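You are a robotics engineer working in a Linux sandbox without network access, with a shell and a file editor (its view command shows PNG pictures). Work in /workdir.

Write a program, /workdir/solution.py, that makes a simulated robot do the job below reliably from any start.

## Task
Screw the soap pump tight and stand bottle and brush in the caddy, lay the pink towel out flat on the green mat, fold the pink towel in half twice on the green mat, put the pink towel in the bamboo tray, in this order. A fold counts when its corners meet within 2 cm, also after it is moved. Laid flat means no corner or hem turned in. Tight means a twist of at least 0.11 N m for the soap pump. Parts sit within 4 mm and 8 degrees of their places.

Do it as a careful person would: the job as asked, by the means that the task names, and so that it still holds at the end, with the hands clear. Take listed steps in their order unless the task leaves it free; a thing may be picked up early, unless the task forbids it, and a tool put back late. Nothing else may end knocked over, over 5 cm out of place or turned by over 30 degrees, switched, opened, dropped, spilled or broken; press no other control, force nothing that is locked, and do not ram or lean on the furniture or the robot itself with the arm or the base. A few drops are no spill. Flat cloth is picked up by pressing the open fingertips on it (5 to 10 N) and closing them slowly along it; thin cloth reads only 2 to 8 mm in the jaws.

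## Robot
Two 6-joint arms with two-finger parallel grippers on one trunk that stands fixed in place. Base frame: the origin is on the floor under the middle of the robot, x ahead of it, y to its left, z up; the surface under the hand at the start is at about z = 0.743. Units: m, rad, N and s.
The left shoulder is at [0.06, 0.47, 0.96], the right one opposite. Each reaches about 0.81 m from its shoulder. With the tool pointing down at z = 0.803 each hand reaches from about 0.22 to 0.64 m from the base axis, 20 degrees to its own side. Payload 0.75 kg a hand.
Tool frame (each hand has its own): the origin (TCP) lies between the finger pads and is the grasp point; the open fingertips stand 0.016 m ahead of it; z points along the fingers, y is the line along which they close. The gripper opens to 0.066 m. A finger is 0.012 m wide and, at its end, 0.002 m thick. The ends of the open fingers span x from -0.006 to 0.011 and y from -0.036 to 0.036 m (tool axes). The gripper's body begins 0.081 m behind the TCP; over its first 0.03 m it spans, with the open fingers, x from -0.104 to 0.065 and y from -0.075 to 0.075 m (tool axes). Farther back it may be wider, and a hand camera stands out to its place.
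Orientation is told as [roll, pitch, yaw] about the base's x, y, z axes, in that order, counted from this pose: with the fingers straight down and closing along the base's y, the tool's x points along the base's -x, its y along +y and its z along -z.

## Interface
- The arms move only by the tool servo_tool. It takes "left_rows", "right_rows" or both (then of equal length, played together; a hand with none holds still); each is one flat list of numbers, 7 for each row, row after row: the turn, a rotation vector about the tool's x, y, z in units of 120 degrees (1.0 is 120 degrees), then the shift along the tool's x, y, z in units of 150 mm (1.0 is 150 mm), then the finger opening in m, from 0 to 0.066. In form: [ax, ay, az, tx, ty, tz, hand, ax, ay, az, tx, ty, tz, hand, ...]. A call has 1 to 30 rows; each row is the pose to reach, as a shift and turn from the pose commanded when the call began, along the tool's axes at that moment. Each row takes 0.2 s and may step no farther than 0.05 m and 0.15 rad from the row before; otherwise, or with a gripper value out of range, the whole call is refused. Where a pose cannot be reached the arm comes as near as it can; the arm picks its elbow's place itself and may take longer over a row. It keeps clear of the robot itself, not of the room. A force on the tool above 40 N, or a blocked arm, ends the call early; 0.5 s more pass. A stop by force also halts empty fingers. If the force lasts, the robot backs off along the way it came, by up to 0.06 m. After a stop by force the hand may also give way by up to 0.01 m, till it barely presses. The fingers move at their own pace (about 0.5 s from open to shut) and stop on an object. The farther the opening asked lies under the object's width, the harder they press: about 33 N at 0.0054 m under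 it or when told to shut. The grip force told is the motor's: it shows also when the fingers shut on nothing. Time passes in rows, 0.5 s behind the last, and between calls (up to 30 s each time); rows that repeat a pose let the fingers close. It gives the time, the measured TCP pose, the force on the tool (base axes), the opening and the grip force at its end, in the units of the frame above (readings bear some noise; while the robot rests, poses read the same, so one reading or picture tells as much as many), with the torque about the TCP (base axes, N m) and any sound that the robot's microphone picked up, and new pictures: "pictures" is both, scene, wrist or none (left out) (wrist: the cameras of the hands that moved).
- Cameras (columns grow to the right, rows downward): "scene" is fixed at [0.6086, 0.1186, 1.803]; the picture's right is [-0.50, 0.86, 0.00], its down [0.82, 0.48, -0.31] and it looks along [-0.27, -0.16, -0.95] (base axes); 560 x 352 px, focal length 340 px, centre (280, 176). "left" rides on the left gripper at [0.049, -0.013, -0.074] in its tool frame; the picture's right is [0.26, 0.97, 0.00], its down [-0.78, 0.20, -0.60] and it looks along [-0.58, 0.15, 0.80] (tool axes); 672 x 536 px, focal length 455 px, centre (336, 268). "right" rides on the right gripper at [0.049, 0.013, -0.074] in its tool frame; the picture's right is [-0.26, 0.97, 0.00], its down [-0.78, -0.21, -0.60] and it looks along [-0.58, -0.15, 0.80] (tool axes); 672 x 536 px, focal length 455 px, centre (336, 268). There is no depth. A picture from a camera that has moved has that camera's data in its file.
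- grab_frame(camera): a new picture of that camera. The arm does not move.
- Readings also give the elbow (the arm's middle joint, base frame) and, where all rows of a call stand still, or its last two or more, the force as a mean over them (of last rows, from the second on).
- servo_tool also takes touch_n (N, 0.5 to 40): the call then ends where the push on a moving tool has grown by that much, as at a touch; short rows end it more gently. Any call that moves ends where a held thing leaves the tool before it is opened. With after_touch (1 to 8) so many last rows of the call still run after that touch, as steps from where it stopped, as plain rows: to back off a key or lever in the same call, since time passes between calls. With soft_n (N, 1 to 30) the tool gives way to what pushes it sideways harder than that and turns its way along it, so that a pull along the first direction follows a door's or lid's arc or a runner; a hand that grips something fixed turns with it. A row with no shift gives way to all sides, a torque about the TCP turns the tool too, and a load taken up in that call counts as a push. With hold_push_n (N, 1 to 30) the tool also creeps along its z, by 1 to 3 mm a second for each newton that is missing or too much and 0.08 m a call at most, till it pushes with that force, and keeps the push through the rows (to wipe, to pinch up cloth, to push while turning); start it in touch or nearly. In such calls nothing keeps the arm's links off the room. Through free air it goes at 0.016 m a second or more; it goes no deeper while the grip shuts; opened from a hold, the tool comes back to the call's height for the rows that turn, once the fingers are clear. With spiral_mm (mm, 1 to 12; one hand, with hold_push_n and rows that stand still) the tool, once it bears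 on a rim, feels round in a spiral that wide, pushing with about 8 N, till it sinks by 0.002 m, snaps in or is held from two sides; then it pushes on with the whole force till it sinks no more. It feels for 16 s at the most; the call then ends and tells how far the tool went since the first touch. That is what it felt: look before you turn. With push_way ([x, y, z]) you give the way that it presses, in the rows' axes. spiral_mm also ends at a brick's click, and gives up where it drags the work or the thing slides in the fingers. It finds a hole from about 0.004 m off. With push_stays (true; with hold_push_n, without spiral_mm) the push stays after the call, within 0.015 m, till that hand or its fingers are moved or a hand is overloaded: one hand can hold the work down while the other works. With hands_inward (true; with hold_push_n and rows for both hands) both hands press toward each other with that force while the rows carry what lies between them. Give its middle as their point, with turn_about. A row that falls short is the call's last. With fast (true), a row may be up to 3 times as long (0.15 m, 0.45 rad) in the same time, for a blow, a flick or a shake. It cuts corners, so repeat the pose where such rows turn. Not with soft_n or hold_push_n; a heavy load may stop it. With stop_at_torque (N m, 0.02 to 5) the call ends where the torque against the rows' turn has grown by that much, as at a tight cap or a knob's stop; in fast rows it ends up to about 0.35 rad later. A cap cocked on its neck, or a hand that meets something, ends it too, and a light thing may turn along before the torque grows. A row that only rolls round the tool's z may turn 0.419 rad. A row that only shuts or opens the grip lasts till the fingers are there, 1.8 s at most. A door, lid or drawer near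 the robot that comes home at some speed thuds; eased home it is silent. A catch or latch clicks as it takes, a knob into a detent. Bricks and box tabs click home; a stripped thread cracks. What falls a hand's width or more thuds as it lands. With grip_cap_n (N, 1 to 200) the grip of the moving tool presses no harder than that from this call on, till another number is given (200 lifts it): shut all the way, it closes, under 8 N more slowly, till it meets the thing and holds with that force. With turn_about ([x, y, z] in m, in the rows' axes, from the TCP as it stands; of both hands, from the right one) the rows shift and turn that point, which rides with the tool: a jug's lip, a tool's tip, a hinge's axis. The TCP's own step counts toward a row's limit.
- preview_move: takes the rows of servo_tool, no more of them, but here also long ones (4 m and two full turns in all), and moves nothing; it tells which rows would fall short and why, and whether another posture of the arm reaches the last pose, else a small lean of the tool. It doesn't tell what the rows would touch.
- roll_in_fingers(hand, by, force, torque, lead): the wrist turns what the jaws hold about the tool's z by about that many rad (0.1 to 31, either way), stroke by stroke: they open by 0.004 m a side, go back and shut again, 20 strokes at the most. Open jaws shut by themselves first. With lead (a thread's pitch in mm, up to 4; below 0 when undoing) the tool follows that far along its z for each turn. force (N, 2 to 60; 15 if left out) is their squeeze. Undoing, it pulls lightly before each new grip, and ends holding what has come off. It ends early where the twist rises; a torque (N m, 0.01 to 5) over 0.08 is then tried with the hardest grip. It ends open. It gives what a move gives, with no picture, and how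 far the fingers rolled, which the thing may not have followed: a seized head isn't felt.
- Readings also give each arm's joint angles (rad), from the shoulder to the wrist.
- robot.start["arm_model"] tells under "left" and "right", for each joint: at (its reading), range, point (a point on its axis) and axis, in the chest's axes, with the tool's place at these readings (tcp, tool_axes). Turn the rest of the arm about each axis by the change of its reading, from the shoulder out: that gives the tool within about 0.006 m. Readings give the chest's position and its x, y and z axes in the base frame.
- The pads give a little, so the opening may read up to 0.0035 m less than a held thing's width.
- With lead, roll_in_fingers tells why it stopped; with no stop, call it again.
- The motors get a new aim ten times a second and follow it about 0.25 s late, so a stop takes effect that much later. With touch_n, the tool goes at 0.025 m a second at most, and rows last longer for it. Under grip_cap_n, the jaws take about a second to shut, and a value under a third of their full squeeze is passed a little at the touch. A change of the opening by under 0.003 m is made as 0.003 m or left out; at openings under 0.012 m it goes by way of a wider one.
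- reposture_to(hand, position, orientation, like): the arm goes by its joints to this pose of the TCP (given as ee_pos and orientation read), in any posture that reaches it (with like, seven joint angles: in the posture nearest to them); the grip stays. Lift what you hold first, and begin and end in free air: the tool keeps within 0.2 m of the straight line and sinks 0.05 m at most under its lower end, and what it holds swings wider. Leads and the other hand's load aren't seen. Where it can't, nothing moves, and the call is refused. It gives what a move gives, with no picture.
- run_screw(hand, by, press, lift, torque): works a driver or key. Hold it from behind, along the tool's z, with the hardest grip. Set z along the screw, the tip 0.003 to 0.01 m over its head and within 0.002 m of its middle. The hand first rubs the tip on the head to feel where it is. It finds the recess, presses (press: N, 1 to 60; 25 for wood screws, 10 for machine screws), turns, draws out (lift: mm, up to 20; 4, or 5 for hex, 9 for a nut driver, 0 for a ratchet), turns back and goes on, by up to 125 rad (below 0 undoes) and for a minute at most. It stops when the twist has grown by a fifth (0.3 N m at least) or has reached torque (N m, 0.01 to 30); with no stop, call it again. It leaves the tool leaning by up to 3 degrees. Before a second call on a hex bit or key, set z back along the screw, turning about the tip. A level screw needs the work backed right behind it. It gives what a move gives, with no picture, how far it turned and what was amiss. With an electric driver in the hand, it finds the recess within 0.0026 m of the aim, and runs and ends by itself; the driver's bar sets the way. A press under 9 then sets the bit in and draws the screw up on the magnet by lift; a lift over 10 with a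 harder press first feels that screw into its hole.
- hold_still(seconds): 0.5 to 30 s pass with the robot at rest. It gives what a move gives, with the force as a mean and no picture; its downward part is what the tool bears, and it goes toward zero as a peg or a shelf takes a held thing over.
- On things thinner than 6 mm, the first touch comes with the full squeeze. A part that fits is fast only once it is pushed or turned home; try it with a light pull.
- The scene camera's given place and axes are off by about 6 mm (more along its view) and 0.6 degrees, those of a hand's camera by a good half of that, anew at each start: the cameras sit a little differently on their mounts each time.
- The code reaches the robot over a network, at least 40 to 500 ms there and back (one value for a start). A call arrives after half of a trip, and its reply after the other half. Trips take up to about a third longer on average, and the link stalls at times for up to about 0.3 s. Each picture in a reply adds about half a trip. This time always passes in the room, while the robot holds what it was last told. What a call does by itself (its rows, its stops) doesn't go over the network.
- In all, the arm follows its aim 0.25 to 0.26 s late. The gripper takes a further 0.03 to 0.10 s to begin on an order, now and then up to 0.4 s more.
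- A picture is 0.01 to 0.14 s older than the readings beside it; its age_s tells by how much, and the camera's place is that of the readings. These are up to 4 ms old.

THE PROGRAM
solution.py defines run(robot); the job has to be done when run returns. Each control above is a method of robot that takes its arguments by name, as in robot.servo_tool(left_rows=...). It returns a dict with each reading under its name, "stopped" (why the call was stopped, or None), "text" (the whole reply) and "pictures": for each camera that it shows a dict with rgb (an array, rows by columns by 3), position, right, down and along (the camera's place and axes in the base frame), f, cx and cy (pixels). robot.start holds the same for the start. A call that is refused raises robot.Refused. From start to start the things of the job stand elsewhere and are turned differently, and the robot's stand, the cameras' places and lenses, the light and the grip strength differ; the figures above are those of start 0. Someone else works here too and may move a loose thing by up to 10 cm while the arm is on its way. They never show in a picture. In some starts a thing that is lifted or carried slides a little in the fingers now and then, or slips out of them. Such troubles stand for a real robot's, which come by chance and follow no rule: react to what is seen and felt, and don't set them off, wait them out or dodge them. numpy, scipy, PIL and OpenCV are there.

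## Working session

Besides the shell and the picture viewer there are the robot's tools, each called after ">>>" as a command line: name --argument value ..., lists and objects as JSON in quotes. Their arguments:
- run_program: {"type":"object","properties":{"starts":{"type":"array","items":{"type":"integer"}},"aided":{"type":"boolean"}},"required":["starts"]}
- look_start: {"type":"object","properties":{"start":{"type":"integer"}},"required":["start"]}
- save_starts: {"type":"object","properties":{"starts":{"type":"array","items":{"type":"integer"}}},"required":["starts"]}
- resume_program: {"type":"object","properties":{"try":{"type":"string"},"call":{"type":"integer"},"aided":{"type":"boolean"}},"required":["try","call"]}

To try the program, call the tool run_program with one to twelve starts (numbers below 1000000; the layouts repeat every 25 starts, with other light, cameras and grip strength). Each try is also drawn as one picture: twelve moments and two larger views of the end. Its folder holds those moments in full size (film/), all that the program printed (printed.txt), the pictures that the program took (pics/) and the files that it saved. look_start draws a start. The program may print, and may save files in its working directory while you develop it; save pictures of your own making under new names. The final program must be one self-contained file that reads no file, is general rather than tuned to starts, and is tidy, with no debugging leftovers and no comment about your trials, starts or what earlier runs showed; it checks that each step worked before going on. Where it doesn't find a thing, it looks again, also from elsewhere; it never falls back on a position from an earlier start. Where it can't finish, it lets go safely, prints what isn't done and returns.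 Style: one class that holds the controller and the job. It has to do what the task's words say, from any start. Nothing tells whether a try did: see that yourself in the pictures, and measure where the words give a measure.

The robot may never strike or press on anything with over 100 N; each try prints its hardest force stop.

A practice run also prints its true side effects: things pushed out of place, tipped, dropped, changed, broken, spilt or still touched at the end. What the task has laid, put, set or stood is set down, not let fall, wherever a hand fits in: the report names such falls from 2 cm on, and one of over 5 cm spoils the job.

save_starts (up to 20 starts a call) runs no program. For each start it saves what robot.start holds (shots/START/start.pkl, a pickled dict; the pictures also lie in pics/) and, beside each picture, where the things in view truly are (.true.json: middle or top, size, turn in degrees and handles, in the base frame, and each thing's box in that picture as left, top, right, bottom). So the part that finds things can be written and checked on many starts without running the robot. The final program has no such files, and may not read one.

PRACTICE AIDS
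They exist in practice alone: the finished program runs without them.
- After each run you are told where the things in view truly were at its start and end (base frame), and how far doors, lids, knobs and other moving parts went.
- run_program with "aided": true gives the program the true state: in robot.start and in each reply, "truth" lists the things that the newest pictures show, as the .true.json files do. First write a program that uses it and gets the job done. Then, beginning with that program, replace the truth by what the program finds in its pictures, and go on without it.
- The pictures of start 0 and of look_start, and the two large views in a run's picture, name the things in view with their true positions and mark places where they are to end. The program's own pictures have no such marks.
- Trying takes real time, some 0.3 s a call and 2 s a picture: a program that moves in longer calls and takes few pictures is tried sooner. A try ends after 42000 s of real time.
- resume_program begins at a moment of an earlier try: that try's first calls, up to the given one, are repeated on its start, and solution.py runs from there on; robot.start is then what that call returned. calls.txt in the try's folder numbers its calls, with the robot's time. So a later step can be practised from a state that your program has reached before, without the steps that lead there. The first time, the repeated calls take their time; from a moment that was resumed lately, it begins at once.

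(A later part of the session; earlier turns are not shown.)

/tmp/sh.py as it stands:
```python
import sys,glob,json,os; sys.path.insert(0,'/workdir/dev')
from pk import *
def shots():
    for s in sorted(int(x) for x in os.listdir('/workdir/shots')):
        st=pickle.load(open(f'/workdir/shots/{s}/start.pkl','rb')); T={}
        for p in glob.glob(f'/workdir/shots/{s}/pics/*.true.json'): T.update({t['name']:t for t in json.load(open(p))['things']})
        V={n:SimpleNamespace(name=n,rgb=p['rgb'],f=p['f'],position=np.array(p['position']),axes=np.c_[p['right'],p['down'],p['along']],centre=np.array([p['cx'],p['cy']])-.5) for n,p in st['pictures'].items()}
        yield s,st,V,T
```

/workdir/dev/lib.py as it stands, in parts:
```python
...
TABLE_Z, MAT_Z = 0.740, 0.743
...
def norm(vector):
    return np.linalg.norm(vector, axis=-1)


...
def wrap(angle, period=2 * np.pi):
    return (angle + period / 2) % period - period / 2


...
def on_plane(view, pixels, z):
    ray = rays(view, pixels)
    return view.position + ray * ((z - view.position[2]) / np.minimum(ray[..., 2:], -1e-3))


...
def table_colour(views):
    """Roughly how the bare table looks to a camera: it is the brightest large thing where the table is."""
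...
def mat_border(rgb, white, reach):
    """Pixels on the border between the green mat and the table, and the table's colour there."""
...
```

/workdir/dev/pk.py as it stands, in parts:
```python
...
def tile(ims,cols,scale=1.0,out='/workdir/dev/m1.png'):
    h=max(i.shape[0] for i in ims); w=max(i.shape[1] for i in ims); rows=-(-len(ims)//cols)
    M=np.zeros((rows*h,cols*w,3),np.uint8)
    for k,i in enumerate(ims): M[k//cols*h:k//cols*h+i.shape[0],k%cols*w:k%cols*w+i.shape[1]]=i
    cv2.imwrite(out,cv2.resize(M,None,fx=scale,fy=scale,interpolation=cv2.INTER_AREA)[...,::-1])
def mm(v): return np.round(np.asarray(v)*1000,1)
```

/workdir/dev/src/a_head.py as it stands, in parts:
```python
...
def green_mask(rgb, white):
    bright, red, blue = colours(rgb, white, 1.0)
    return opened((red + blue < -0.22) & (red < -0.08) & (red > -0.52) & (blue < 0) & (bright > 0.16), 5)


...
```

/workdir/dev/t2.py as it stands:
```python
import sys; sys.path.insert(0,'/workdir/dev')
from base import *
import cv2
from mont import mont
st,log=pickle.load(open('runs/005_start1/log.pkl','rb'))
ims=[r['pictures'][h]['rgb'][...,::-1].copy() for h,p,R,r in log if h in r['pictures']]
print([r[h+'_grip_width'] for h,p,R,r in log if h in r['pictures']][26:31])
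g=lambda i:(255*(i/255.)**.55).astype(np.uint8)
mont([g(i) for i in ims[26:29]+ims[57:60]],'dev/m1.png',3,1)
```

```bash
cd /workdir; cat dev/src/p_towel.py | head -300
```

```text
    # ------------------------------------------------------------ holding cloth

    def fingertip(self, hand):
        position, axes = self.goal(hand)
        return position + axes @ FINGERTIP

    def spin(self, hand):
        """How far the hand is rolled against the plane of its arm."""
        arm = self.arm[hand]
        return -arm.goal[5] * arm.links.sense[5] - arm.goal[3] * arm.links.sense[3] * np.cos(arm.goal[4])

    def unleaned(self, hand):
        """The tool's axes as they are turned now, but with the fingers straight down."""
        axes = self.goal(hand)[1]
        return turn(turn_between(axes[:, 2], -UP)) @ axes

    def reaching(self, hand, tip, axes):
        """These tool axes, swung outward just enough for the fingertips to reach a point."""
        hinge = level(self.outward(hand, tip) - np.pi / 2)
        for lean in np.radians(np.arange(0, 120, 3)):
            leaned = turn(lean * hinge) @ axes
            if self.within_reach(hand, tip - leaned @ FINGERTIP, leaned):
                return leaned
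        raise RuntimeError(f"the {hand} hand cannot reach {np.round(tip, 3)}")

    def pinch_axes(self, hand, tip, closing, freedom=0.0, roll=0.0, margin=0.016):
        """A tool that closes about along a heading; roll lowers the finger that lies toward that heading."""
        out = self.outward(hand, tip)
        options = sorted(((lean, off, flip) for lean in np.radians(np.arange(-20, 53, 4)) for flip in (0, np.pi)
                          for off in np.linspace(-freedom, freedom, 7 if freedom else 1)),
                         key=lambda option: abs(option[0]) + 0.7 * abs(option[1]) + 0.1 * option[2])
        for margin, roll in ((margin, roll), (margin / 2, roll), (0.003, roll), (0.003, roll / 2), (0.0, 0.0)):
            for lean, off, flip in options:
                yaw = out + wrap(closing + off - np.pi / 2 - out, np.pi)
                axes = turn(roll * level(closing + off + np.pi / 2)) @ tool_axes(yaw + flip, lean, yaw)
                if abs(wrap(yaw + flip - out)) < 2.2 and all(
                        self.has_room(tip + 0.012 * UP + shift * level(closing) - axes @ FINGERTIP, axes, 0.0, None, margin, hand)
                        for shift in (-0.012, 0.012)):
                    return axes
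        raise RuntimeError(f"the {hand} hand cannot reach {np.round(tip, 3)}")

    def trace(self, tips, axes=None, step=0.03, **options):
        """Leads the fingertips of one or both hands through lists of points, in step with each other."""
        legs = {hand: [] for hand in tips}
        for hand, points in tips.items():
            joints = self.arm[hand].goal
            for point, frame in zip(points, axes[hand] if axes else [self.unleaned(hand)] * len(points)):
                frame = self.reaching(hand, point, frame)
                leg = np.array([joints] + self.line(hand, point - frame @ FINGERTIP, frame, step / 3, joints))
                legs[hand].append(leg)
                joints = leg[-1]
        counts = [round(max(max(1, (len(leg) - 1) * max(1 / 3, np.abs(np.diff(leg, axis=0)).max() / 0.28)) for leg in both))
                  for both in zip(*legs.values())]
        return self.follow({hand: [row for leg, count in zip(legs[hand], counts) for row in resampled(leg, count)]
                            for hand in tips}, **options)

    def carry_cloth(self, tips, axes=None, step=0.04):
        stopped = self.trace(tips, axes, step)
        if not all(self.holds_cloth(hand) for hand in tips):
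            raise RuntimeError("the towel slipped from the fingers")
        if stopped:
            raise RuntimeError("the towel could not be moved")

    def come_over(self, grips):
        """Brings open hands through free air to above their grips."""
        paths = {}
        for hand, grip in grips.items():
            top = at_height(grip.middles[0], SAFE_Z)
            frame = self.reaching(hand, top, grip.axes)
            paths[hand] = self.arc(hand, self.posture(hand, top - frame @ FINGERTIP, frame))
        self.follow(paths, dict.fromkeys(grips, OPEN))
        for hand in grips:
            if not self.arm[hand].sure:
                self.resync(hand)

    def rise(self, *hands):
        self.trace({hand: [at_height(self.fingertip(hand), max(SAFE_Z, self.fingertip(hand)[2]))] for hand in hands},
                   {hand: [self.goal(hand)[1]] for hand in hands}, 0.045)

    def turn_down(self, tips):
        """Brings hands that may hold the towel to points, the fingers down, by the shortest way of the joints."""
        ends = {}
        for hand, tip in tips.items():
            axes = self.reaching(hand, tip, self.unleaned(hand))
            ends[hand] = self.posture(hand, tip - axes @ FINGERTIP, axes)
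        count = max(len(self.arc(hand, end)) for hand, end in ends.items())
        return self.follow({hand: resampled(np.array([self.arm[hand].goal, end]), count) for hand, end in ends.items()})

    def slide_fingers(self, middles, opening, **options):
        """Moves the fingers steadily to an opening while their middle goes through points, one for each row."""
        paths, openings = {}, {}
        for hand, points in middles.items():
            arm, axes = self.arm[hand], self.reaching(hand, points[-1], self.goal(hand)[1])
            paths[hand] = [self.line(hand, point - axes @ FINGERTIP, axes)[-1] for point in [*points, points[-1], points[-1]]]
            openings[hand] = np.r_[np.linspace(arm.opening, opening, len(points) + 1)[1:], opening, opening]
        return self.follow(paths, openings, free=False, **options)

    def press(self, tips, axes, firm):
        """Lowers the fingertips toward points until they press on something.

        Returns how much higher they have to aim to keep a share of that pressure."""
        give = {hand: PRESS * np.clip((norm((tip - self.arm[hand].links.shoulder)[:2]) / 0.52) ** 2, 0.65, 1.2)
                for hand, tip in tips.items()}
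        rise = {hand: -give[hand] for hand in tips}
        for _ in range(4):
            stopped = self.trace({hand: [tip + rise[hand] * UP] for hand, tip in tips.items()},
                                 {hand: [frame] for hand, frame in axes.items()}, 0.008, free=False)
            if stopped:
                return {hand: self.fingertip(hand)[2] - tip[2] - firm * give[hand] for hand, tip in tips.items()}
            errors = {hand: self.pose(hand)[0][2] - self.goal(hand)[0][2] - give[hand] for hand in tips}
            self.say("press", mm(list(errors.values())), "rise", mm(list(rise.values())), [mm(self.pose(hand)[0] - self.goal(hand)[0]).tolist() for hand in tips])
            rise = {hand: rise[hand] + errors[hand] for hand in tips}
            if all(errors[hand] > -0.35 * give[hand] for hand in tips):
                break
        return {hand: rise[hand] + (1 - firm) * give[hand] for hand in tips}

    def shut(self, hands, rows):
        """Closes the fingers steadily while the arms stand still."""
        tracks = {hand: np.c_[np.tile(self.arm[hand].command, (rows + 3, 1)),
                              np.r_[np.linspace(self.arm[hand].opening, 0, rows + 1), 0, 0]] for hand in hands}
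        for hand in hands:
            self.arm[hand].opening = 0.0
        self.play(tracks, grip_cap_n=200)

    def pinch(self, grips):
        """Presses the open fingertips on the cloth, closes them along it, and lifts them a little."""
        axes = {hand: grip.axes for hand, grip in grips.items()}
        span = max(grip.span for grip in grips.values())
        self.trace({hand: grip.middles[0] + np.outer([0.04, 0.015], UP) for hand, grip in grips.items()},
                   {hand: [axes[hand]] * 2 for hand in grips}, openings=dict.fromkeys(grips, span))
        rise = self.press({hand: grip.middles[0] for hand, grip in grips.items()}, axes, max(grip.firm for grip in grips.values()))
        sweeps = any(len(grip.middles) > 2 for grip in grips.values())
        stopped = self.slide_fingers({hand: grip.middles[1:] + rise[hand] * UP for hand, grip in grips.items()},
                                     0.0 if sweeps else span, grip_cap_n=200)
        if stopped or not sweeps:
            self.shut(grips, 3 if sweeps else 9)
        self.say("drift", [mm(placed(self.pose(h), FINGERTIP) - g.middles[-1]).tolist() for h, g in grips.items()]); self.mark("shut")
        self.trace({hand: [self.fingertip(hand) + grip.lift] for hand, grip in grips.items()},
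                   {hand: [axes[hand]] for hand in grips}, 0.015, free=False)
        for hand in grips:
            if not self.arm[hand].sure:
                self.resync(hand)
        self.say("width", [float(mm(self.width(hand))) for hand in grips]); self.mark("lifted")
        return all(self.holds_cloth(hand) for hand in grips)

    def top_grip(self, hand, point, closing, freedom, layers):
        """A grip in which both fingers gather the cloth between them."""
        axes = self.pinch_axes(hand, at_height(point, MAT_Z), closing, freedom)
        point = at_height(point, MAT_Z + layers * LAYER + 0.005 * abs(axes[2, 0]))
        return SimpleNamespace(middles=np.array([point, point]), axes=axes, span=0.054, lift=0.03 * UP, firm=1.0)

    def edge_grip(self, hand, edge, outward, span=0.058, roll=0.06, layer=1, freedom=0.0):
        """A grip in which one finger rests on a layer of the cloth while the other sweeps its edge up against it."""
        edge, height = at_height(edge, MAT_Z), layer * LAYER - 0.0005
        axes = self.pinch_axes(hand, edge - 0.035 * outward, heading(outward), freedom, roll)
        across = axes[:, 1] * np.sign(axes[:, 1] @ outward)
        inner = at_height(edge + 0.009 * unit(at_height(across, 0)) - span * across, MAT_Z + 0.005 * abs(axes[2, 0]))
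        middles = [inner + opening / 2 * across + max(height, -opening * across[2]) * UP for opening in np.linspace(span, 0, 11)]
        return SimpleNamespace(middles=np.array(middles), axes=axes, span=span, lift=0.03 * (UP - outward), firm=1.0)

    def holds_cloth(self, hand):
        return 0.0001 < self.width(hand) < 0.03

    def lay_down(self, ends, way, drop, axes=None):
        """Lifts the held cloth, which hangs down by a drop, and lays it down behind the hands as they go one way to their ends."""
        axes = axes or {hand: self.unleaned(hand) for hand in ends}
        starts = {hand: at_height(end - (drop + 0.055) * way, MAT_Z + drop + 0.02) for hand, end in ends.items()}
        self.carry_cloth({hand: [at_height(self.fingertip(hand), start[2] + 0.03), start + 0.035 * UP, start]
                          for hand, start in starts.items()}, {hand: [self.unleaned(hand), axes[hand], axes[hand]] for hand in ends})
        self.tw()
        self.carry_cloth({hand: [starts[hand] + 0.07 * way - 0.04 * UP, end - 0.03 * way + 0.02 * UP, end]
                          for hand, end in ends.items()}, {hand: [axes[hand]] * 3 for hand in ends}, 0.025)
        self.tw()

    def release_cloth(self, ways, opening, stroke=0.0):
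        """Opens the hands so that the finger on one side moves away and the other follows by a stroke, and lifts them."""
        across = {hand: at_height(self.goal(hand)[1][:, 1], 0) for hand in ways}
        shifts = np.linspace(0, opening / 2 + stroke, 6)[1:, None]
        self.slide_fingers({hand: self.fingertip(hand) + shifts * np.sign(across[hand] @ way) * across[hand]
                            for hand, way in ways.items()}, opening)
        self.rise(*ways)

    def viewpoint(self, hand, target, distance, slant, bearing=None):
        """The tool's pose from which its camera looks at a target, as steeply as the arm allows."""
        camera = self.arm[hand].camera
        bearing = self.outward(hand, target) if bearing is None else bearing
        for slant in np.arange(slant, 1.7, 0.05):
            ahead, axes = tool_axes(bearing, slant)[:, 2], tool_axes(bearing, slant - 0.62)
            axes = turn(turn_between(axes @ camera.axes[:, 2], ahead)) @ axes
            position = target - distance * ahead - axes @ camera.position
            if self.within_reach(hand, position, axes):
                return position, axes
        raise RuntimeError(f"the {hand} hand cannot look at {np.round(target, 3)}")

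    def watch(self, hand, target, distance, slant=0.4, bearing=None):
        self.travel(hand, *self.viewpoint(hand, target, distance, slant, bearing), OPEN)
        return self.look(hand)

    def inspect(self, spots):
        """For each hand, a picture of its spot from straight above."""
        self.follow({hand: self.arc(hand, self.posture(hand, *self.viewpoint(hand, at_height(spot, MAT_Z), 0.3, 0.0, 0.0)))
                     for hand, spot in spots.items()}, dict.fromkeys(spots, OPEN))
        return {hand: self.look(hand) for hand in spots}

    def on_mat(self, x, y, z=0.0):
        return at_height(self.mat, MAT_Z) + about_z(self.mat[2]) @ [x, y, z]

    def survey(self, layers=1):
        """The towel as the scene camera shows it with the arms out of the way."""
        self.park(*HANDS)
        sheet = sheet_of(cloth_map([self.look("scene")], MAT_Z + LAYER * (layers + 1) / 4)[0])
        self.say("sheet", mm(sheet.middle), mm(sheet.size), "area %.3f" % (sheet.area / TOWEL.prod()), np.round([corner_angle(sheet, c) for c in sheet.corners], 2), [has_open_edge(sheet, s) for s in (-1, 1)], lies_flat(sheet)); self.tw()
        return sheet

    # ------------------------------------------------------------ spreading the towel

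    def grab_heap(self, sheet):
        """Takes a heap by the tip that sticks out most, a folded towel by its open corner. Returns the hand that holds it."""
        middle, folded = sheet.points.mean(0), sheet.area > 0.85 * sheet.size.prod()
        hand = "left" if middle[1] > 0.05 else "right"
        for attempt in range(4):
            cloth = cloth_map([self.watch(hand, middle, 0.42)], MAT_Z + 0.008)[0]
            if attempt == 0 and folded:
                tip, inward = cloth_tip(cloth, level(np.radians(-45 if middle[1] < self.mat[1] - 0.28 else -135)))
                place = tip + 0.042 * inward, heading(inward) + np.pi / 2, 0.6, min(TOWEL.prod() / sheet.area, 4)
            elif attempt == 0:
                points = GRID[cloth]
                far = points[np.argmax(norm(points - points.mean(0)))]
                tip, inward = cloth_tip(cloth, unit(far - points.mean(0)), far)
                place = tip + 0.028 * inward, heading(inward) + np.pi / 2, 0.6, 1
            else:
                depth = cv2.distanceTransform(cloth.astype(np.uint8), cv2.DIST_L2, 5) * CELL
                points = GRID[depth > min(0.01 + 0.015 * attempt + 0.035 * folded, 0.8 * depth.max())]
                point = points[np.argmin(norm(points - [0.4, 0.2 * SIDE[hand], 0]))]
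                place = point, self.outward(hand, point) + np.pi / 2, 0.4, min(TOWEL.prod() / sheet.area, 4)
            self.say("heap", attempt, mm(place[0]))
            try:
                grip = self.top_grip(hand, *place)
            except RuntimeError:
                continue
            if self.pinch({hand: grip}):
                return hand
        raise RuntimeError("the towel could not be picked up")

    def take_lowest_corner(self, holder, taker, bite):
        """Lifts the towel clear by one hand, and the other takes its lowest corner from below. Returns how far down that hung."""
        side = SIDE[holder]
        below = np.array([0.38, 0.1 * side, 0.99])
        self.carry_cloth({holder: [at_height(below, 1.08), at_height(below, 1.45)]}, step=0.045)
        for aside in (0.0, -0.5, 0.4):
            view = self.watch(taker, below, 0.38, 1.5, 1.65 * side)
            if pink_mask(view).sum() < 4000:
                self.carry_cloth({holder: [at_height(below, 1.3)]})
                view = self.look(taker)
            first, plumb = lowest_ray(view), (self.fingertip(holder), UP)
            tip = meeting_point([first, plumb], [1, 0.01])
            axes = tool_axes(self.outward(taker, tip) + aside * side, np.pi / 2)
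            self.swing(taker, tip - 0.03 * UP - 0.16 * axes[:, 2], axes)
            tip = meeting_point([first, plumb, lowest_ray(self.look(taker))], [1, 0.01, 3])
            self.move(taker, tip - 0.015 * UP - 0.075 * axes[:, 2], step=0.025)
            view = self.look(taker)
            tip = meeting_point([first, plumb, lowest_ray(view)], [1, 0.01, 3])
            aim = hanging_middle(view, tip, axes[:, 2], bite) + 0.004 * axes[:, 2] - PAD_X * axes[:, 0]
            self.say("tip", mm(tip), mm(aim - tip)); self.tw()
            path = self.line(taker, aim - 0.015 * UP, step=0.025)
            self.follow({taker: path + path[-1:] + self.line(taker, aim + bite * UP, step=0.014, start=path[-1])})
            self.set_fingers(taker, 0.0, 4, grip_cap_n=200)
            self.say("length", int(1000 * norm(tip - plumb[0])), "width", mm(self.width(taker))); self.tw()
            if self.width(taker) > 0.001:
                return norm(tip - plumb[0])
            self.move(taker, tip - 0.13 * axes[:, 2], opening=OPEN)
        raise RuntimeError("the towel's corner could not be taken")

    def take_diagonal(self, sheet):
        """Passes the towel from hand to hand until they hold opposite corners. Returns the span that makes it taut."""
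        holder, span = self.grab_heap(sheet), 0.465
        for enough, bite in ((0.49, 0.024), (0.455, 0.024), (0.45, 0.024), (1.0, 0.06), (1.0, 0.024), (0.45, 0.024), (0.43, 0.024)):
            taker, side = HANDS[holder == "left"], SIDE[holder]
            length = self.take_lowest_corner(holder, taker, bite)
            if length > 0.37:
                self.carry_cloth({holder: [self.fingertip(holder) + [0, 0.04 * side, -0.09]]})
            else:
                self.carry_cloth({holder: [self.fingertip(taker) + length * np.array([0, 0.65 * side, 0.5])]})
                self.set_fingers(holder, OPEN)
            stopped = self.turn_down({hand: np.array([0.36, 0.15 * SIDE[hand], 1.1]) for hand in HANDS})
            if stopped or not self.holds_cloth(taker):
                raise RuntimeError("the towel slipped from the fingers")
            if length > enough and self.holds_cloth(holder):
                return span
            self.set_fingers(holder, OPEN)
            holder, span = taker, 0.487
        raise RuntimeError("the towel's corners were not found")

    def lay_out(self, side, span, height, drop, axes=None):
        """Lays the towel on the mat by the corners of a long edge, which ends on the near (-1) or far (1) side."""
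        ahead = np.clip(0.4 - self.mat[0], -0.02, 0.02) + side * (drop - TOWEL[0] / 2)
        self.lay_down({hand: self.on_mat(ahead, SIDE[hand] * span / 2 - 0.019, height) for hand in HANDS},
                      side * level(self.mat[2]), drop, axes)
        self.release_cloth({hand: np.array([side, 0.5 * SIDE[hand], 0]) for hand in HANDS}, 0.04, 0.02)
```

```bash
cd /workdir; sed -n 301,600p dev/src/p_towel.py; cat dev/src/z_run.py; cat dev/pk.py; cat /tmp/t2.py; cat dev/mock.py
```

```text
        self.laid_by = side

    def shake_out(self, sheet):
        """Finds opposite corners, lays the towel down by them, and changes one for a corner of a long edge."""
        span, middle = self.take_diagonal(sheet), self.mat[1] - 0.03
        self.lay_down({hand: np.array([0.51, middle + SIDE[hand] * span / 2, MAT_Z + 0.02]) for hand in HANDS}, level(0), 0.25)
        hand, tip = top_flap(self.look("scene"), middle)
        self.release_cloth({hand: level(SIDE[hand] * np.pi / 2)}, 0.05)
        for _ in range(3):
            view = self.watch(hand, at_height(tip, MAT_Z), 0.33)
            tip, inward = cloth_tip(cloth_map([view], MAT_Z + 0.005)[0], level(SIDE[hand] * np.radians(160)), tip)
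            self.say("flap", hand, mm(tip), inward)
            if self.pinch({hand: self.edge_grip(hand, tip + 0.006 * inward, -inward, 0.054, freedom=0.6)}):
                return self.lay_out(-1, 0.39, 0.016, 0.278)
        raise RuntimeError("the towel's corner could not be picked up")

    def lift_edge(self, sheet, side):
        """Takes the near (-1) or far (1) long edge by its two corners. Returns the way along it."""
        along = unit(sheet.corners[side, 1] - sheet.corners[side, -1])
        outward = side * np.cross(along, UP)
        grips = {hand: self.edge_grip(hand, sheet.corners[side, SIDE[hand]] - SIDE[hand] * INSET * along, outward)
                 for hand in HANDS}
        self.come_over(grips)
        if not self.pinch(grips):
            self.trace({hand: [grip.middles[-1] + 0.008 * UP] for hand, grip in grips.items()})
            self.release_cloth(dict.fromkeys(HANDS, outward), 0.04, 0.03)
            raise RuntimeError("the towel's corners could not be picked up")
        self.tw()
        return along

    def lay_again(self, sheet, side):
        """Lifts the towel by the two free corners of a long edge, so that whatever is turned in falls open."""
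        along = self.lift_edge(sheet, side)
        span = min(norm(self.fingertip("left") - self.fingertip("right")) + 0.02, TOWEL[1] + 0.008 - 2 * INSET)
        swing = about_z(self.mat[2] + np.pi / 2 - heading(along))
        self.lay_out(side, span, 0.012, 0.255, {hand: swing @ self.unleaned(hand) for hand in HANDS})

    def spread_towel(self):
        """Returns the towel once it lies flat on the mat."""
        side, lifts_left = 1, 0
        for _ in range(10):
            sheet = self.survey()
            if lies_flat(sheet) and np.all(np.abs(sheet.points - self.on_mat(0, 0))[:, :2] < MAT_HALF + 0.004):
                return sheet
            sides = [one for one in (side, -side) if has_open_edge(sheet, one)]
            if sides and lifts_left:
                self.lay_again(sheet, sides[0])
                side, lifts_left = -sides[0], lifts_left - 1
            else:
                self.shake_out(sheet)
                side, lifts_left = 1, 4
        raise RuntimeError("the towel does not come to lie flat")

    def drop_towel(self):
        """After a step has failed: lowers what the hands still hold onto the mat, and lets go."""
        holding = [hand for hand in HANDS if self.arm[hand].opening == 0]
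        for hand in HANDS:
            if hand not in holding:
                self.set_fingers(hand, OPEN)
                self.rise(hand)
                self.park(hand)
        if holding:
            spots = {hand: self.on_mat(0, SIDE[hand] * (0.03 + 0.05 * len(holding))) for hand in holding}
            self.rise(*holding)
            self.turn_down({hand: spot + 0.3 * UP for hand, spot in spots.items()})
            self.trace({hand: [spot + 0.05 * UP] for hand, spot in spots.items()})
            self.release_cloth({hand: SIDE[hand] * level(np.pi / 2) for hand in holding}, OPEN)

    # ------------------------------------------------------------ folding the towel

    def inspect_fold(self, bases, ways, layers):
        """Looks down on the corners of a fold, whose lowest layer is expected at these places.

        Returns for each the corner of all layers together, the top layer's gap to it both ways, and their spread."""
        corners = {}
        for hand, view in self.inspect(bases).items():
            base = at_height(bases[hand], MAT_Z + 0.75 * layers * LAYER)
            top, outer = stack_corner(view, base - 0.005 * ways[hand].sum(0), ways[hand])
            seen, known = ways[hand] @ (outer - top), ways[hand] @ (base - top)
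            gap = np.where(seen > layers * LAYER / 2, seen, np.minimum(known, seen))
            self.say("gap", hand, view.n, [mm(v).tolist() for v in (top, outer, base, seen, known, norm(gap))]); self.mark("check")
            corners[hand] = SimpleNamespace(outer=outer, gap=gap, spread=corner_spread(view, top, outer, ways[hand]))
        return corners

    def fold_long(self, sheet):
        """Carries the far corners over onto the near ones, which are drawn along a little. Returns their places.

        The upper layer ends a little short on the left, since the second fold lays it on the inside."""
        first = self.lift_edge(sheet, 1)
        along = unit(sheet.corners[-1, 1] - sheet.corners[-1, -1])
        across, paths = np.cross(along, UP), {}
        middle = (sheet.corners[-1, 1] + sheet.corners[-1, -1]) / 2 + (0.011 if self.laid_by > 0 else 0.002) * across
        for hand in HANDS:
            start = self.fingertip(hand)
            end = middle + (SIDE[hand] * (0.2145 - INSET) - 0.0055) * along + (0.0395 + 0.0015 * SIDE[hand]) * across
            paths[hand] = [at_height(start + share * (end - start), MAT_Z + height)
                           for share, height in ((0.3, 0.085), (0.55, 0.095), (0.8, 0.06), (0.95, 0.028), (1, 0.018))]
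        swing = about_z(heading(along) - heading(first))
        self.carry_cloth(paths, {hand: [swing @ self.unleaned(hand)] * 5 for hand in HANDS}, 0.02)
        self.release_cloth(dict.fromkeys(HANDS, -across), 0.05)
        corners = self.inspect_fold({hand: middle + SIDE[hand] * TOWEL[1] / 2 * along for hand in HANDS},
                                    {hand: np.array([-across, SIDE[hand] * along]) for hand in HANDS}, 2)
        if any(abs(corner.gap[0]) > 0.015 or norm(corner.gap) > 0.021 for corner in corners.values()):
            raise RuntimeError("the corners of the first fold do not meet")
        return {hand: corner.outer for hand, corner in corners.items()}

    def fold_across(self, corners):
        """Carries the left end of the doubled towel over onto its right end. Returns the place of its four corners."""
        along = unit(corners["left"] - corners["right"])
        across = np.cross(along, UP)
        grips = {"left": self.edge_grip("left", corners["left"] + 0.055 * across - 0.002 * along, along, roll=0.17, layer=2)}
        self.park("right")
        self.come_over(grips)
        if not self.pinch(grips):
            raise RuntimeError("the towel could not be picked up")
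        axes = self.unleaned("left")
        apex = np.array([self.fingertip("left")[0], 0.235, MAT_Z + 0.22])
        self.carry_cloth({"left": [at_height(self.fingertip("left"), MAT_Z + 0.14), apex, apex - 0.06 * along - 0.02 * UP]},
                         {"left": [axes] * 3}, 0.025)
        base = sheet_of(cloth_map([self.look("scene")], MAT_Z + LAYER)[0] & (GRID[..., 1] < 0.06))
        ways, axes = -base.axes.T[[1, 0]], about_z(heading(base.axes[:, 1]) - heading(along)) @ axes
        corner = base.corners[-1, -1] + 0.003 * ways.sum(0)
        self.say("base", mm(corner), mm(base.size)); self.mark("apex")
        end = at_height(corner - np.array([0.0445, 0.057]) @ ways, MAT_Z + 0.028)
        self.carry_cloth({"left": [end - 0.03 * ways[0] + 0.025 * UP, end, end]}, {"left": [axes] * 3}, 0.02)
        self.follow({"left": [self.arm["left"].goal]})
        self.release_cloth({"left": ways[0]}, self.width("left") + 0.03, 0.027)
        self.park("left")
        corner = self.inspect_fold({"right": corner}, {"right": ways}, 4)["right"]
        apart = max(norm(corner.gap), corner.spread)
        if apart > CORNERS_MEET:
            raise RuntimeError(f"the corners of the folded towel lie {1000 * apart:.0f} mm apart")
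        return corner.outer

    # ------------------------------------------------------------ putting the towel away

    def find_tray(self):
        """The middle of the tray's floor, and its axes with x pointing away from the robot."""
        if not (self.notice(self.look("scene"), TRAY)
                or self.notice(self.watch("right", self.on_mat(0, -0.39), 0.45, 0.1, 0.0), TRAY)):
            raise RuntimeError("the bamboo tray was not found")
        origin, frame = self.things[TRAY.name]
        return origin + 0.006 * UP, about_z(wrap(heading(frame[:, 0]), np.pi))

    def take_stack(self, sheet, corner):
        """Sets the fingers on the mat on both sides of the four corners, slides them up to the hems, and gathers them."""
        inward = unit(sheet.axes[:, 0] + sheet.axes[:, 1])
        middles = at_height(corner, MAT_Z) + np.outer([0.02, 0.037], inward)
        axes = self.pinch_axes("right", middles[1], heading(inward) + np.pi / 2, margin=0.008)
        grip = SimpleNamespace(middles=middles + 0.005 * abs(axes[2, 0]) * UP, axes=axes, span=OPEN,
                               lift=0.025 * (UP + 0.3 * inward), firm=0.4)
        self.say("corner", mm(corner), mm(grip.middles[-1]), axes[:, 2]); self.mark("before")
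        self.come_over({"right": grip})
        if not self.pinch({"right": grip}):
            raise RuntimeError("the folded towel could not be picked up")
        beyond_fingers = pink_mask(self.look("right"))[:int(project(self.arm["right"].camera, FINGERTIP)[1])]
        self.say("beyond", beyond_fingers.sum())
        if beyond_fingers.sum() > 20000:
            raise RuntimeError("the lowest layer of the towel stayed on the mat")
        return grip

    def stow(self, corner):
        """Lifts the folded towel by its four corners and lays it in the tray, the open end away from the robot."""
        sheet = self.survey(4)
        if sheet.area > 0.31 * TOWEL.prod():
            raise RuntimeError("the towel's layers do not lie on each other")
        floor, frame = self.find_tray()
        grip = self.take_stack(sheet, corner)
        here, swing = at_height(grip.middles[-1], MAT_Z), frame @ about_z(np.pi / 2) @ sheet.axes.T
        pull, drop = unit(here - sheet.middle), 0.135 + norm(here - sheet.middle)
        pitched = turn(0.45 * np.cross(pull, UP)) @ grip.axes
        self.carry_cloth({"right": [here - 0.04 * pull + 0.14 * UP, here - 0.06 * pull + (drop + 0.04) * UP]},
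                         {"right": [pitched] * 2}, 0.025)
        self.mark("hanging")
        middle = floor + frame @ [-0.01, 0.003, 0]
        end = middle + swing @ (grip.middles[-1] - sheet.middle)
        path = [at_height(end, floor[2] + height) - back * swing @ pull
                for back, height in ((drop, drop + 0.04), (drop - 0.005, drop - 0.005), (0.1, 0.105), (0.03, 0.035))]
        self.carry_cloth({"right": path + [end + 0.006 * UP]}, {"right": [swing @ pitched] * 3 + [swing @ grip.axes] * 2}, 0.025)
        self.mark("over")
        self.slide_fingers({"right": [end + 0.004 * UP] * 5}, 0.058)
        self.rise("right")
        self.check_stowed(middle + swing @ (corner - sheet.middle), floor, frame)

    def check_stowed(self, corner, floor, frame):
        """Makes sure that the corners still meet and that all of the towel lies within the tray's rim."""
        view, ways = self.inspect({"right": corner})["right"], np.array([frame[:, 0], -frame[:, 1]])
        top, outer = stack_corner(view, corner - 0.005 * ways.sum(0), ways)
        self.say("gap tray", view.n, [mm(v).tolist() for v in (top, outer, corner, ways @ (outer - top), norm(outer - top))]); self.mark("moved")
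        self.say("creases", creased_share(view, top, ways))
        apart = max(norm(outer - top), corner_spread(view, top, outer, ways))
        if apart > CORNERS_MEET:
            raise RuntimeError(f"the corners of the towel in the tray lie {1000 * apart:.0f} mm apart")
        if creased_share(view, top, ways) > 0.045:
            raise RuntimeError("a layer of the folded towel has turned over")
        sheet = self.survey(4)
        if self.notice(self.look("scene"), TRAY, track=True):
            floor, frame = self.things[TRAY.name]
        reach = np.percentile(np.abs((sheet.points - floor) @ frame)[:, :2], 99.5, axis=0)
        self.say("reach", mm(reach))
        if np.any(sheet.size > TOWEL[::-1] / 2 + 0.035) or np.any(reach > TRAY_HALF + 0.008):
            raise RuntimeError("the towel does not lie folded within the tray")

    def put_towel_away(self):
        self.steps_done = 3
        sheet = self.spread_towel()
        self.steps_done = 4
        self.note_flat()  #dev
        corner = self.fold_across(self.fold_long(sheet))
        self.steps_done = 5
        self.stow(corner)
        self.steps_done = 6

    # ------------------------------------------------------------ the whole job

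    def persist(self, recover, step, *arguments, attempts=4):
        """Does a step. Where it fails, gets the hands free and begins the step anew."""
        for attempt in range(1, attempts + 1):
            self.retrying = attempt > 1
            try:
                return step(*arguments)
            except Exception as failure:
                self.trouble(failure)  #dev
                print(f"Attempt {attempt} to {STEPS[self.steps_done]} failed: {failure}.")
                try:
                    recover()
                except Exception:
                    self.stand_down()
        raise RuntimeError(f"{attempts} attempts have failed")

    def stand_down(self):
        """Opens both hands, and takes them up and out of the way."""
        self.cargo = None
        for hand in HANDS:
            with suppress(Exception):
                self.set_fingers(hand, OPEN)
                self.rise(hand)
                self.park(hand)

    def work(self):
        try:
            self.persist(self.stand_down, self.calibrate, attempts=2)
            self.fill_caddy()
            self.persist(self.drop_towel, self.put_towel_away, attempts=10)
            print("The job is done.")
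        except Exception as failure:
            self.stand_down()
            print(f"Stopped: {failure}. Not done: {'; '.join(STEPS[self.steps_done:])}.")


def run(robot):
    Job(robot).work()
import sys,pickle,cv2,numpy as np
sys.path.insert(0,'/workdir/dev')
from lib import *
def load(run):
    vs=pickle.load(open(f'/workdir/runs/{run}/views.pkl','rb')); out=[]
    for d in vs:
        v=SimpleNamespace(**d); v.rgb=cv2.imread(f'/workdir/runs/{run}/v/%03d_%s.png'%(v.n,v.name))[...,::-1].copy(); out.append(v)
    return out
def tile(ims,cols,scale=1.0,out='/workdir/dev/m1.png'):
    h=max(i.shape[0] for i in ims); w=max(i.shape[1] for i in ims); rows=-(-len(ims)//cols)
    M=np.zeros((rows*h,cols*w,3),np.uint8)
    for k,i in enumerate(ims): M[k//cols*h:k//cols*h+i.shape[0],k%cols*w:k%cols*w+i.shape[1]]=i
    cv2.imwrite(out,cv2.resize(M,None,fx=scale,fy=scale,interpolation=cv2.INTER_AREA)[...,::-1])
def mm(v): return np.round(np.asarray(v)*1000,1)
import sys,json,glob,time,traceback; sys.path.insert(0,'/workdir/dev')
from mock import *
lib.fit_outline=lambda v,s,p,*a,**k:(p,1)
class M2(Mock):
    def notice(s,v,sh,track=0):
        if sh is PUMP and s.things[PUMP.name][1][2,2]>.9: s.things[PUMP.name]=(at_height(s.things[PUMP.name][0],MAT_Z),about_z(heading(s.things[PUMP.name][1][:,0])))
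        return True
    def seen(s,*a): pass
    def truth_line(s,*a): pass
    def pose(s,h): return s.goal(h)
    def width(s,h): return (.049 if h=='right' else s.w) if s.arm[h].opening==0 else s.arm[h].opening
    def close_on(s,sh,*a): s.w=sh.width; s.o.append('%s %d/%d'%(sh.name[-4:],np.degrees(np.arccos(-a[1][2,2])),np.degrees(s.spin('left')))); return super().close_on(sh,*a)
    def drawn(s,*a): return False
    def resync(s,h): pass
    def recover(s): pass
    def trouble(s,e): raise e
    def roll(s,h,a,*p,**o):
        s.arm[h].command=s.arm[h].goal.copy(); s.n+=1
        if s.n>3: return .1,'tight'
        s.arm[h].goal=s.arm[h].goal+np.r_[np.zeros(5),a*s.arm[h].links.sense[5]]; return a,None
    def twist(s): return .3*(s.n>3)
    def roll_room(s,h): s.arm[h].command=s.arm[h].goal.copy(); return super().roll_room(h)
for st in range(25):
    T={t['name']:t for t in json.load(open(glob.glob(f'/workdir/shots/{st}/pics/*scene*.true.json')[0]))['things']}
    if any(n not in T for n in('soap pump','soap bottle','nail brush','stone caddy')): continue
    j=M2((*T['green mat']['top'][:2],0)); j.loud=st==int(sys.argv[1]); t0=time.time(); j.reading={'right_contact_force':0}; j.o=[]; j.n=0
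    P=lambda n:at_height(T[n]['centre'],.74)
    R=about_z(np.radians(T['soap pump']['yaw']-49))@about_y(1.79)@about_z(1.32)
    j.things={'caddy':(P('stone caddy'),about_z(np.radians(T['stone caddy']['yaw']+90))),'soap bottle':(P('soap bottle'),np.eye(3)),'brush':(P('nail brush'),np.eye(3)),'soap pump':(at_height(np.array(T['soap pump']['centre'])-R@[.0055,0,.0215],.7595),R)}
    try:
        j.fill_caddy()
        print(st,'ok t=%.0f cpu %.1f'%(j.t,time.time()-t0),j.o,'maxstep %.2f'%np.abs(np.diff(j.trail['left'],axis=0)).max())
    except Failure as e:
        print(st,'FAIL',e,[f.name for f in traceback.extract_tb(e.__traceback__)],j.o)
"""kinematic dry run: perfect arms, no pictures"""
import sys,pickle; sys.path.insert(0,'/workdir/dev')
import lib; from lib import *
np.set_printoptions(precision=3,suppress=True,linewidth=170)
lib.mm=mm=lambda v: np.round(np.asarray(v)*1000,1)
class Mock(Job):
    depth=.036
    def __init__(s,mat=(.38,-.005,0)):
        super().__init__(SimpleNamespace(start=pickle.load(open('/workdir/shots/0/start.pkl','rb')))); s.mat=np.array(mat); s.t=0; s.variant=0; s.loud=True
        for h in HANDS: s.arm[h].goal=PARK_POSTURE.copy(); s.arm[h].sure=True
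        s.trail={h:[] for h in HANDS}
    def say(s,*a):
        if s.loud: print('[%.1f]'%s.t,*a)
    def tw(s): return {'own_corners':[s.on_mat(x,y-.02) for x in(-.14,.14) for y in (-.215,.215)]}
    def state(s,n): pass
    def mark(s,n): pass
    def joints(s,h): return s.arm[h].goal
    def pose(s,h): p,R=s.goal(h); return p+.005*UP,R
    def read_joints(s,h): return s.arm[h].goal
    def width(s,h): return max(s.arm[h].opening,.003)
    def play(s,tracks,**o): s.t+=.2*len(next(iter(tracks.values())))+.7
    def follow(s,paths,openings=None,free=True,**o):
        n=max(map(len,paths.values())); s.t+=.2*n+.7
        for h,p in paths.items():
            p=np.array([s.arm[h].goal]+list(p)); s.trail[h]+=list(p); s.arm[h].goal=p[-1]
            if openings and h in openings: s.arm[h].opening=float(np.ravel(openings[h])[-1])
            P,R=s.goal(h); s.say(h,len(p)-1,'tip',mm(P+R@FINGERTIP),'lean %.0f'%np.degrees(np.arccos(-R[2,2])),'q',p[-1],'maxstep %.2f'%np.abs(np.diff(p,axis=0)).max())
    def look(s,name):
        s.t+=.4
        v=s.hand_view(name,s.joints(name)) if name!='scene' else SimpleNamespace(name=name)
        v.n=0; return v
```

```bash
cd /workdir; ls runs | tail -30; ls runs/031_start634 runs/031_start634/pics | head -40; cat > /tmp/x1.py <<'E'
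import sys; sys.path.insert(0,'/tmp')
from sh import *
import lib
bad=0
for s,st,V,T in shots():
    v=V['scene']; w=table_colour([v]); b,t=mat_border(v.rgb,w,3)
    if len(t)<30: print(s,'NO BORDER',w); continue
    v.white=np.median(t,0)
    flat=on_plane(v,b,MAT_Z)[:,:2]; mid,size,ang=cv2.minAreaRect(flat.astype(np.float32))
    first=np.r_[mid, wrap(np.radians(ang)+(size[0]>size[1])*np.pi/2,np.pi)]
    e=first[:2]-T['green mat']['top'][:2]
    flag=''
    if norm(e)>.04 or abs(min(size)-.37)>.02 or abs(max(size)-.52)>.025: flag='<<<'
    print(s,len(t),np.round(w),np.round(v.white),mm(e),mm(sorted(size)),'%.1f'%np.degrees(first[2]),flag) if flag or s in (760,713,769,783,797) else None
E
python3 /tmp/x1.py
```

```text
029_start406
029_start407
029_start408
029_start409
029_start410
029_start411
030_start512
030_start513
030_start514
030_start515
030_start516
030_start517
030_start518
030_start519
030_start520
030_start521
030_start522
030_start523
031_start624
031_start625
031_start626
031_start627
031_start628
031_start629
031_start630
031_start631
031_start632
031_start633
031_start634
031_start635
runs/031_start634:
calls.txt
film
film.png
pics
printed.txt
solution.py

runs/031_start634/pics:
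000_left.json
000_left.png
000_right.json
000_right.png
000_scene.json
000_scene.png
006_left.json
006_left.png
007_right.json
007_right.png
009_left.json
009_left.png
010_right.json
010_right.png
013_left.json
013_left.png
014_right.json
014_right.png
016_left.json
016_left.png
017_right.json
017_right.png
020_left.json
020_left.png
021_right.json
021_right.png
024_scene.json
024_scene.png
037_left.json
037_left.png
038_right.json
713 61 [251. 250. 244.] [204. 208. 198.] [ 0.3 -8.2] [371.1 521.6] -0.7 
755 41 [164. 162. 144.] [90. 90. 77.] [-11.  -44.4] [368.7 424.1] -0.7 <<<
760 92 [210. 216. 217.] [145. 151. 145.] [7.5 2.9] [368.5 517.1] -0.2 
769 69 [202. 177. 153.] [153. 138. 118.] [  3.3 -13.9] [368.4 517.7] -0.3 
783 77 [189. 173. 151.] [162. 151. 131.] [-2.4 -4.9] [369.3 517.8] 0.1 
797 79 [158. 170. 170.] [115. 128. 127.] [-2.5 -1.3] [372.7 522.2] -0.0 
```

```bash
cd /workdir; cat > /tmp/x2.py <<'E'
import sys; sys.path.insert(0,'/tmp')
from sh import *
ims=[]
for s,st,V,T in shots():
    if s not in (755,713,760,769,783,797): continue
    v=V['scene']; w=table_colour([v]); b,t=mat_border(v.rgb,w,3)
    im=v.rgb.copy(); g=green_mask(v.rgb,w)>0
    im[g&~(cv2.erode(g.astype(np.uint8),np.ones((3,3)))>0)]=(0,0,255)
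    for p in b: cv2.circle(im,tuple(np.int32(p)),1,(255,0,0),-1)
    ims.append(im)
tile(ims,2,1.3)
E
python3 /tmp/x2.py
```

```text
(no output)
```

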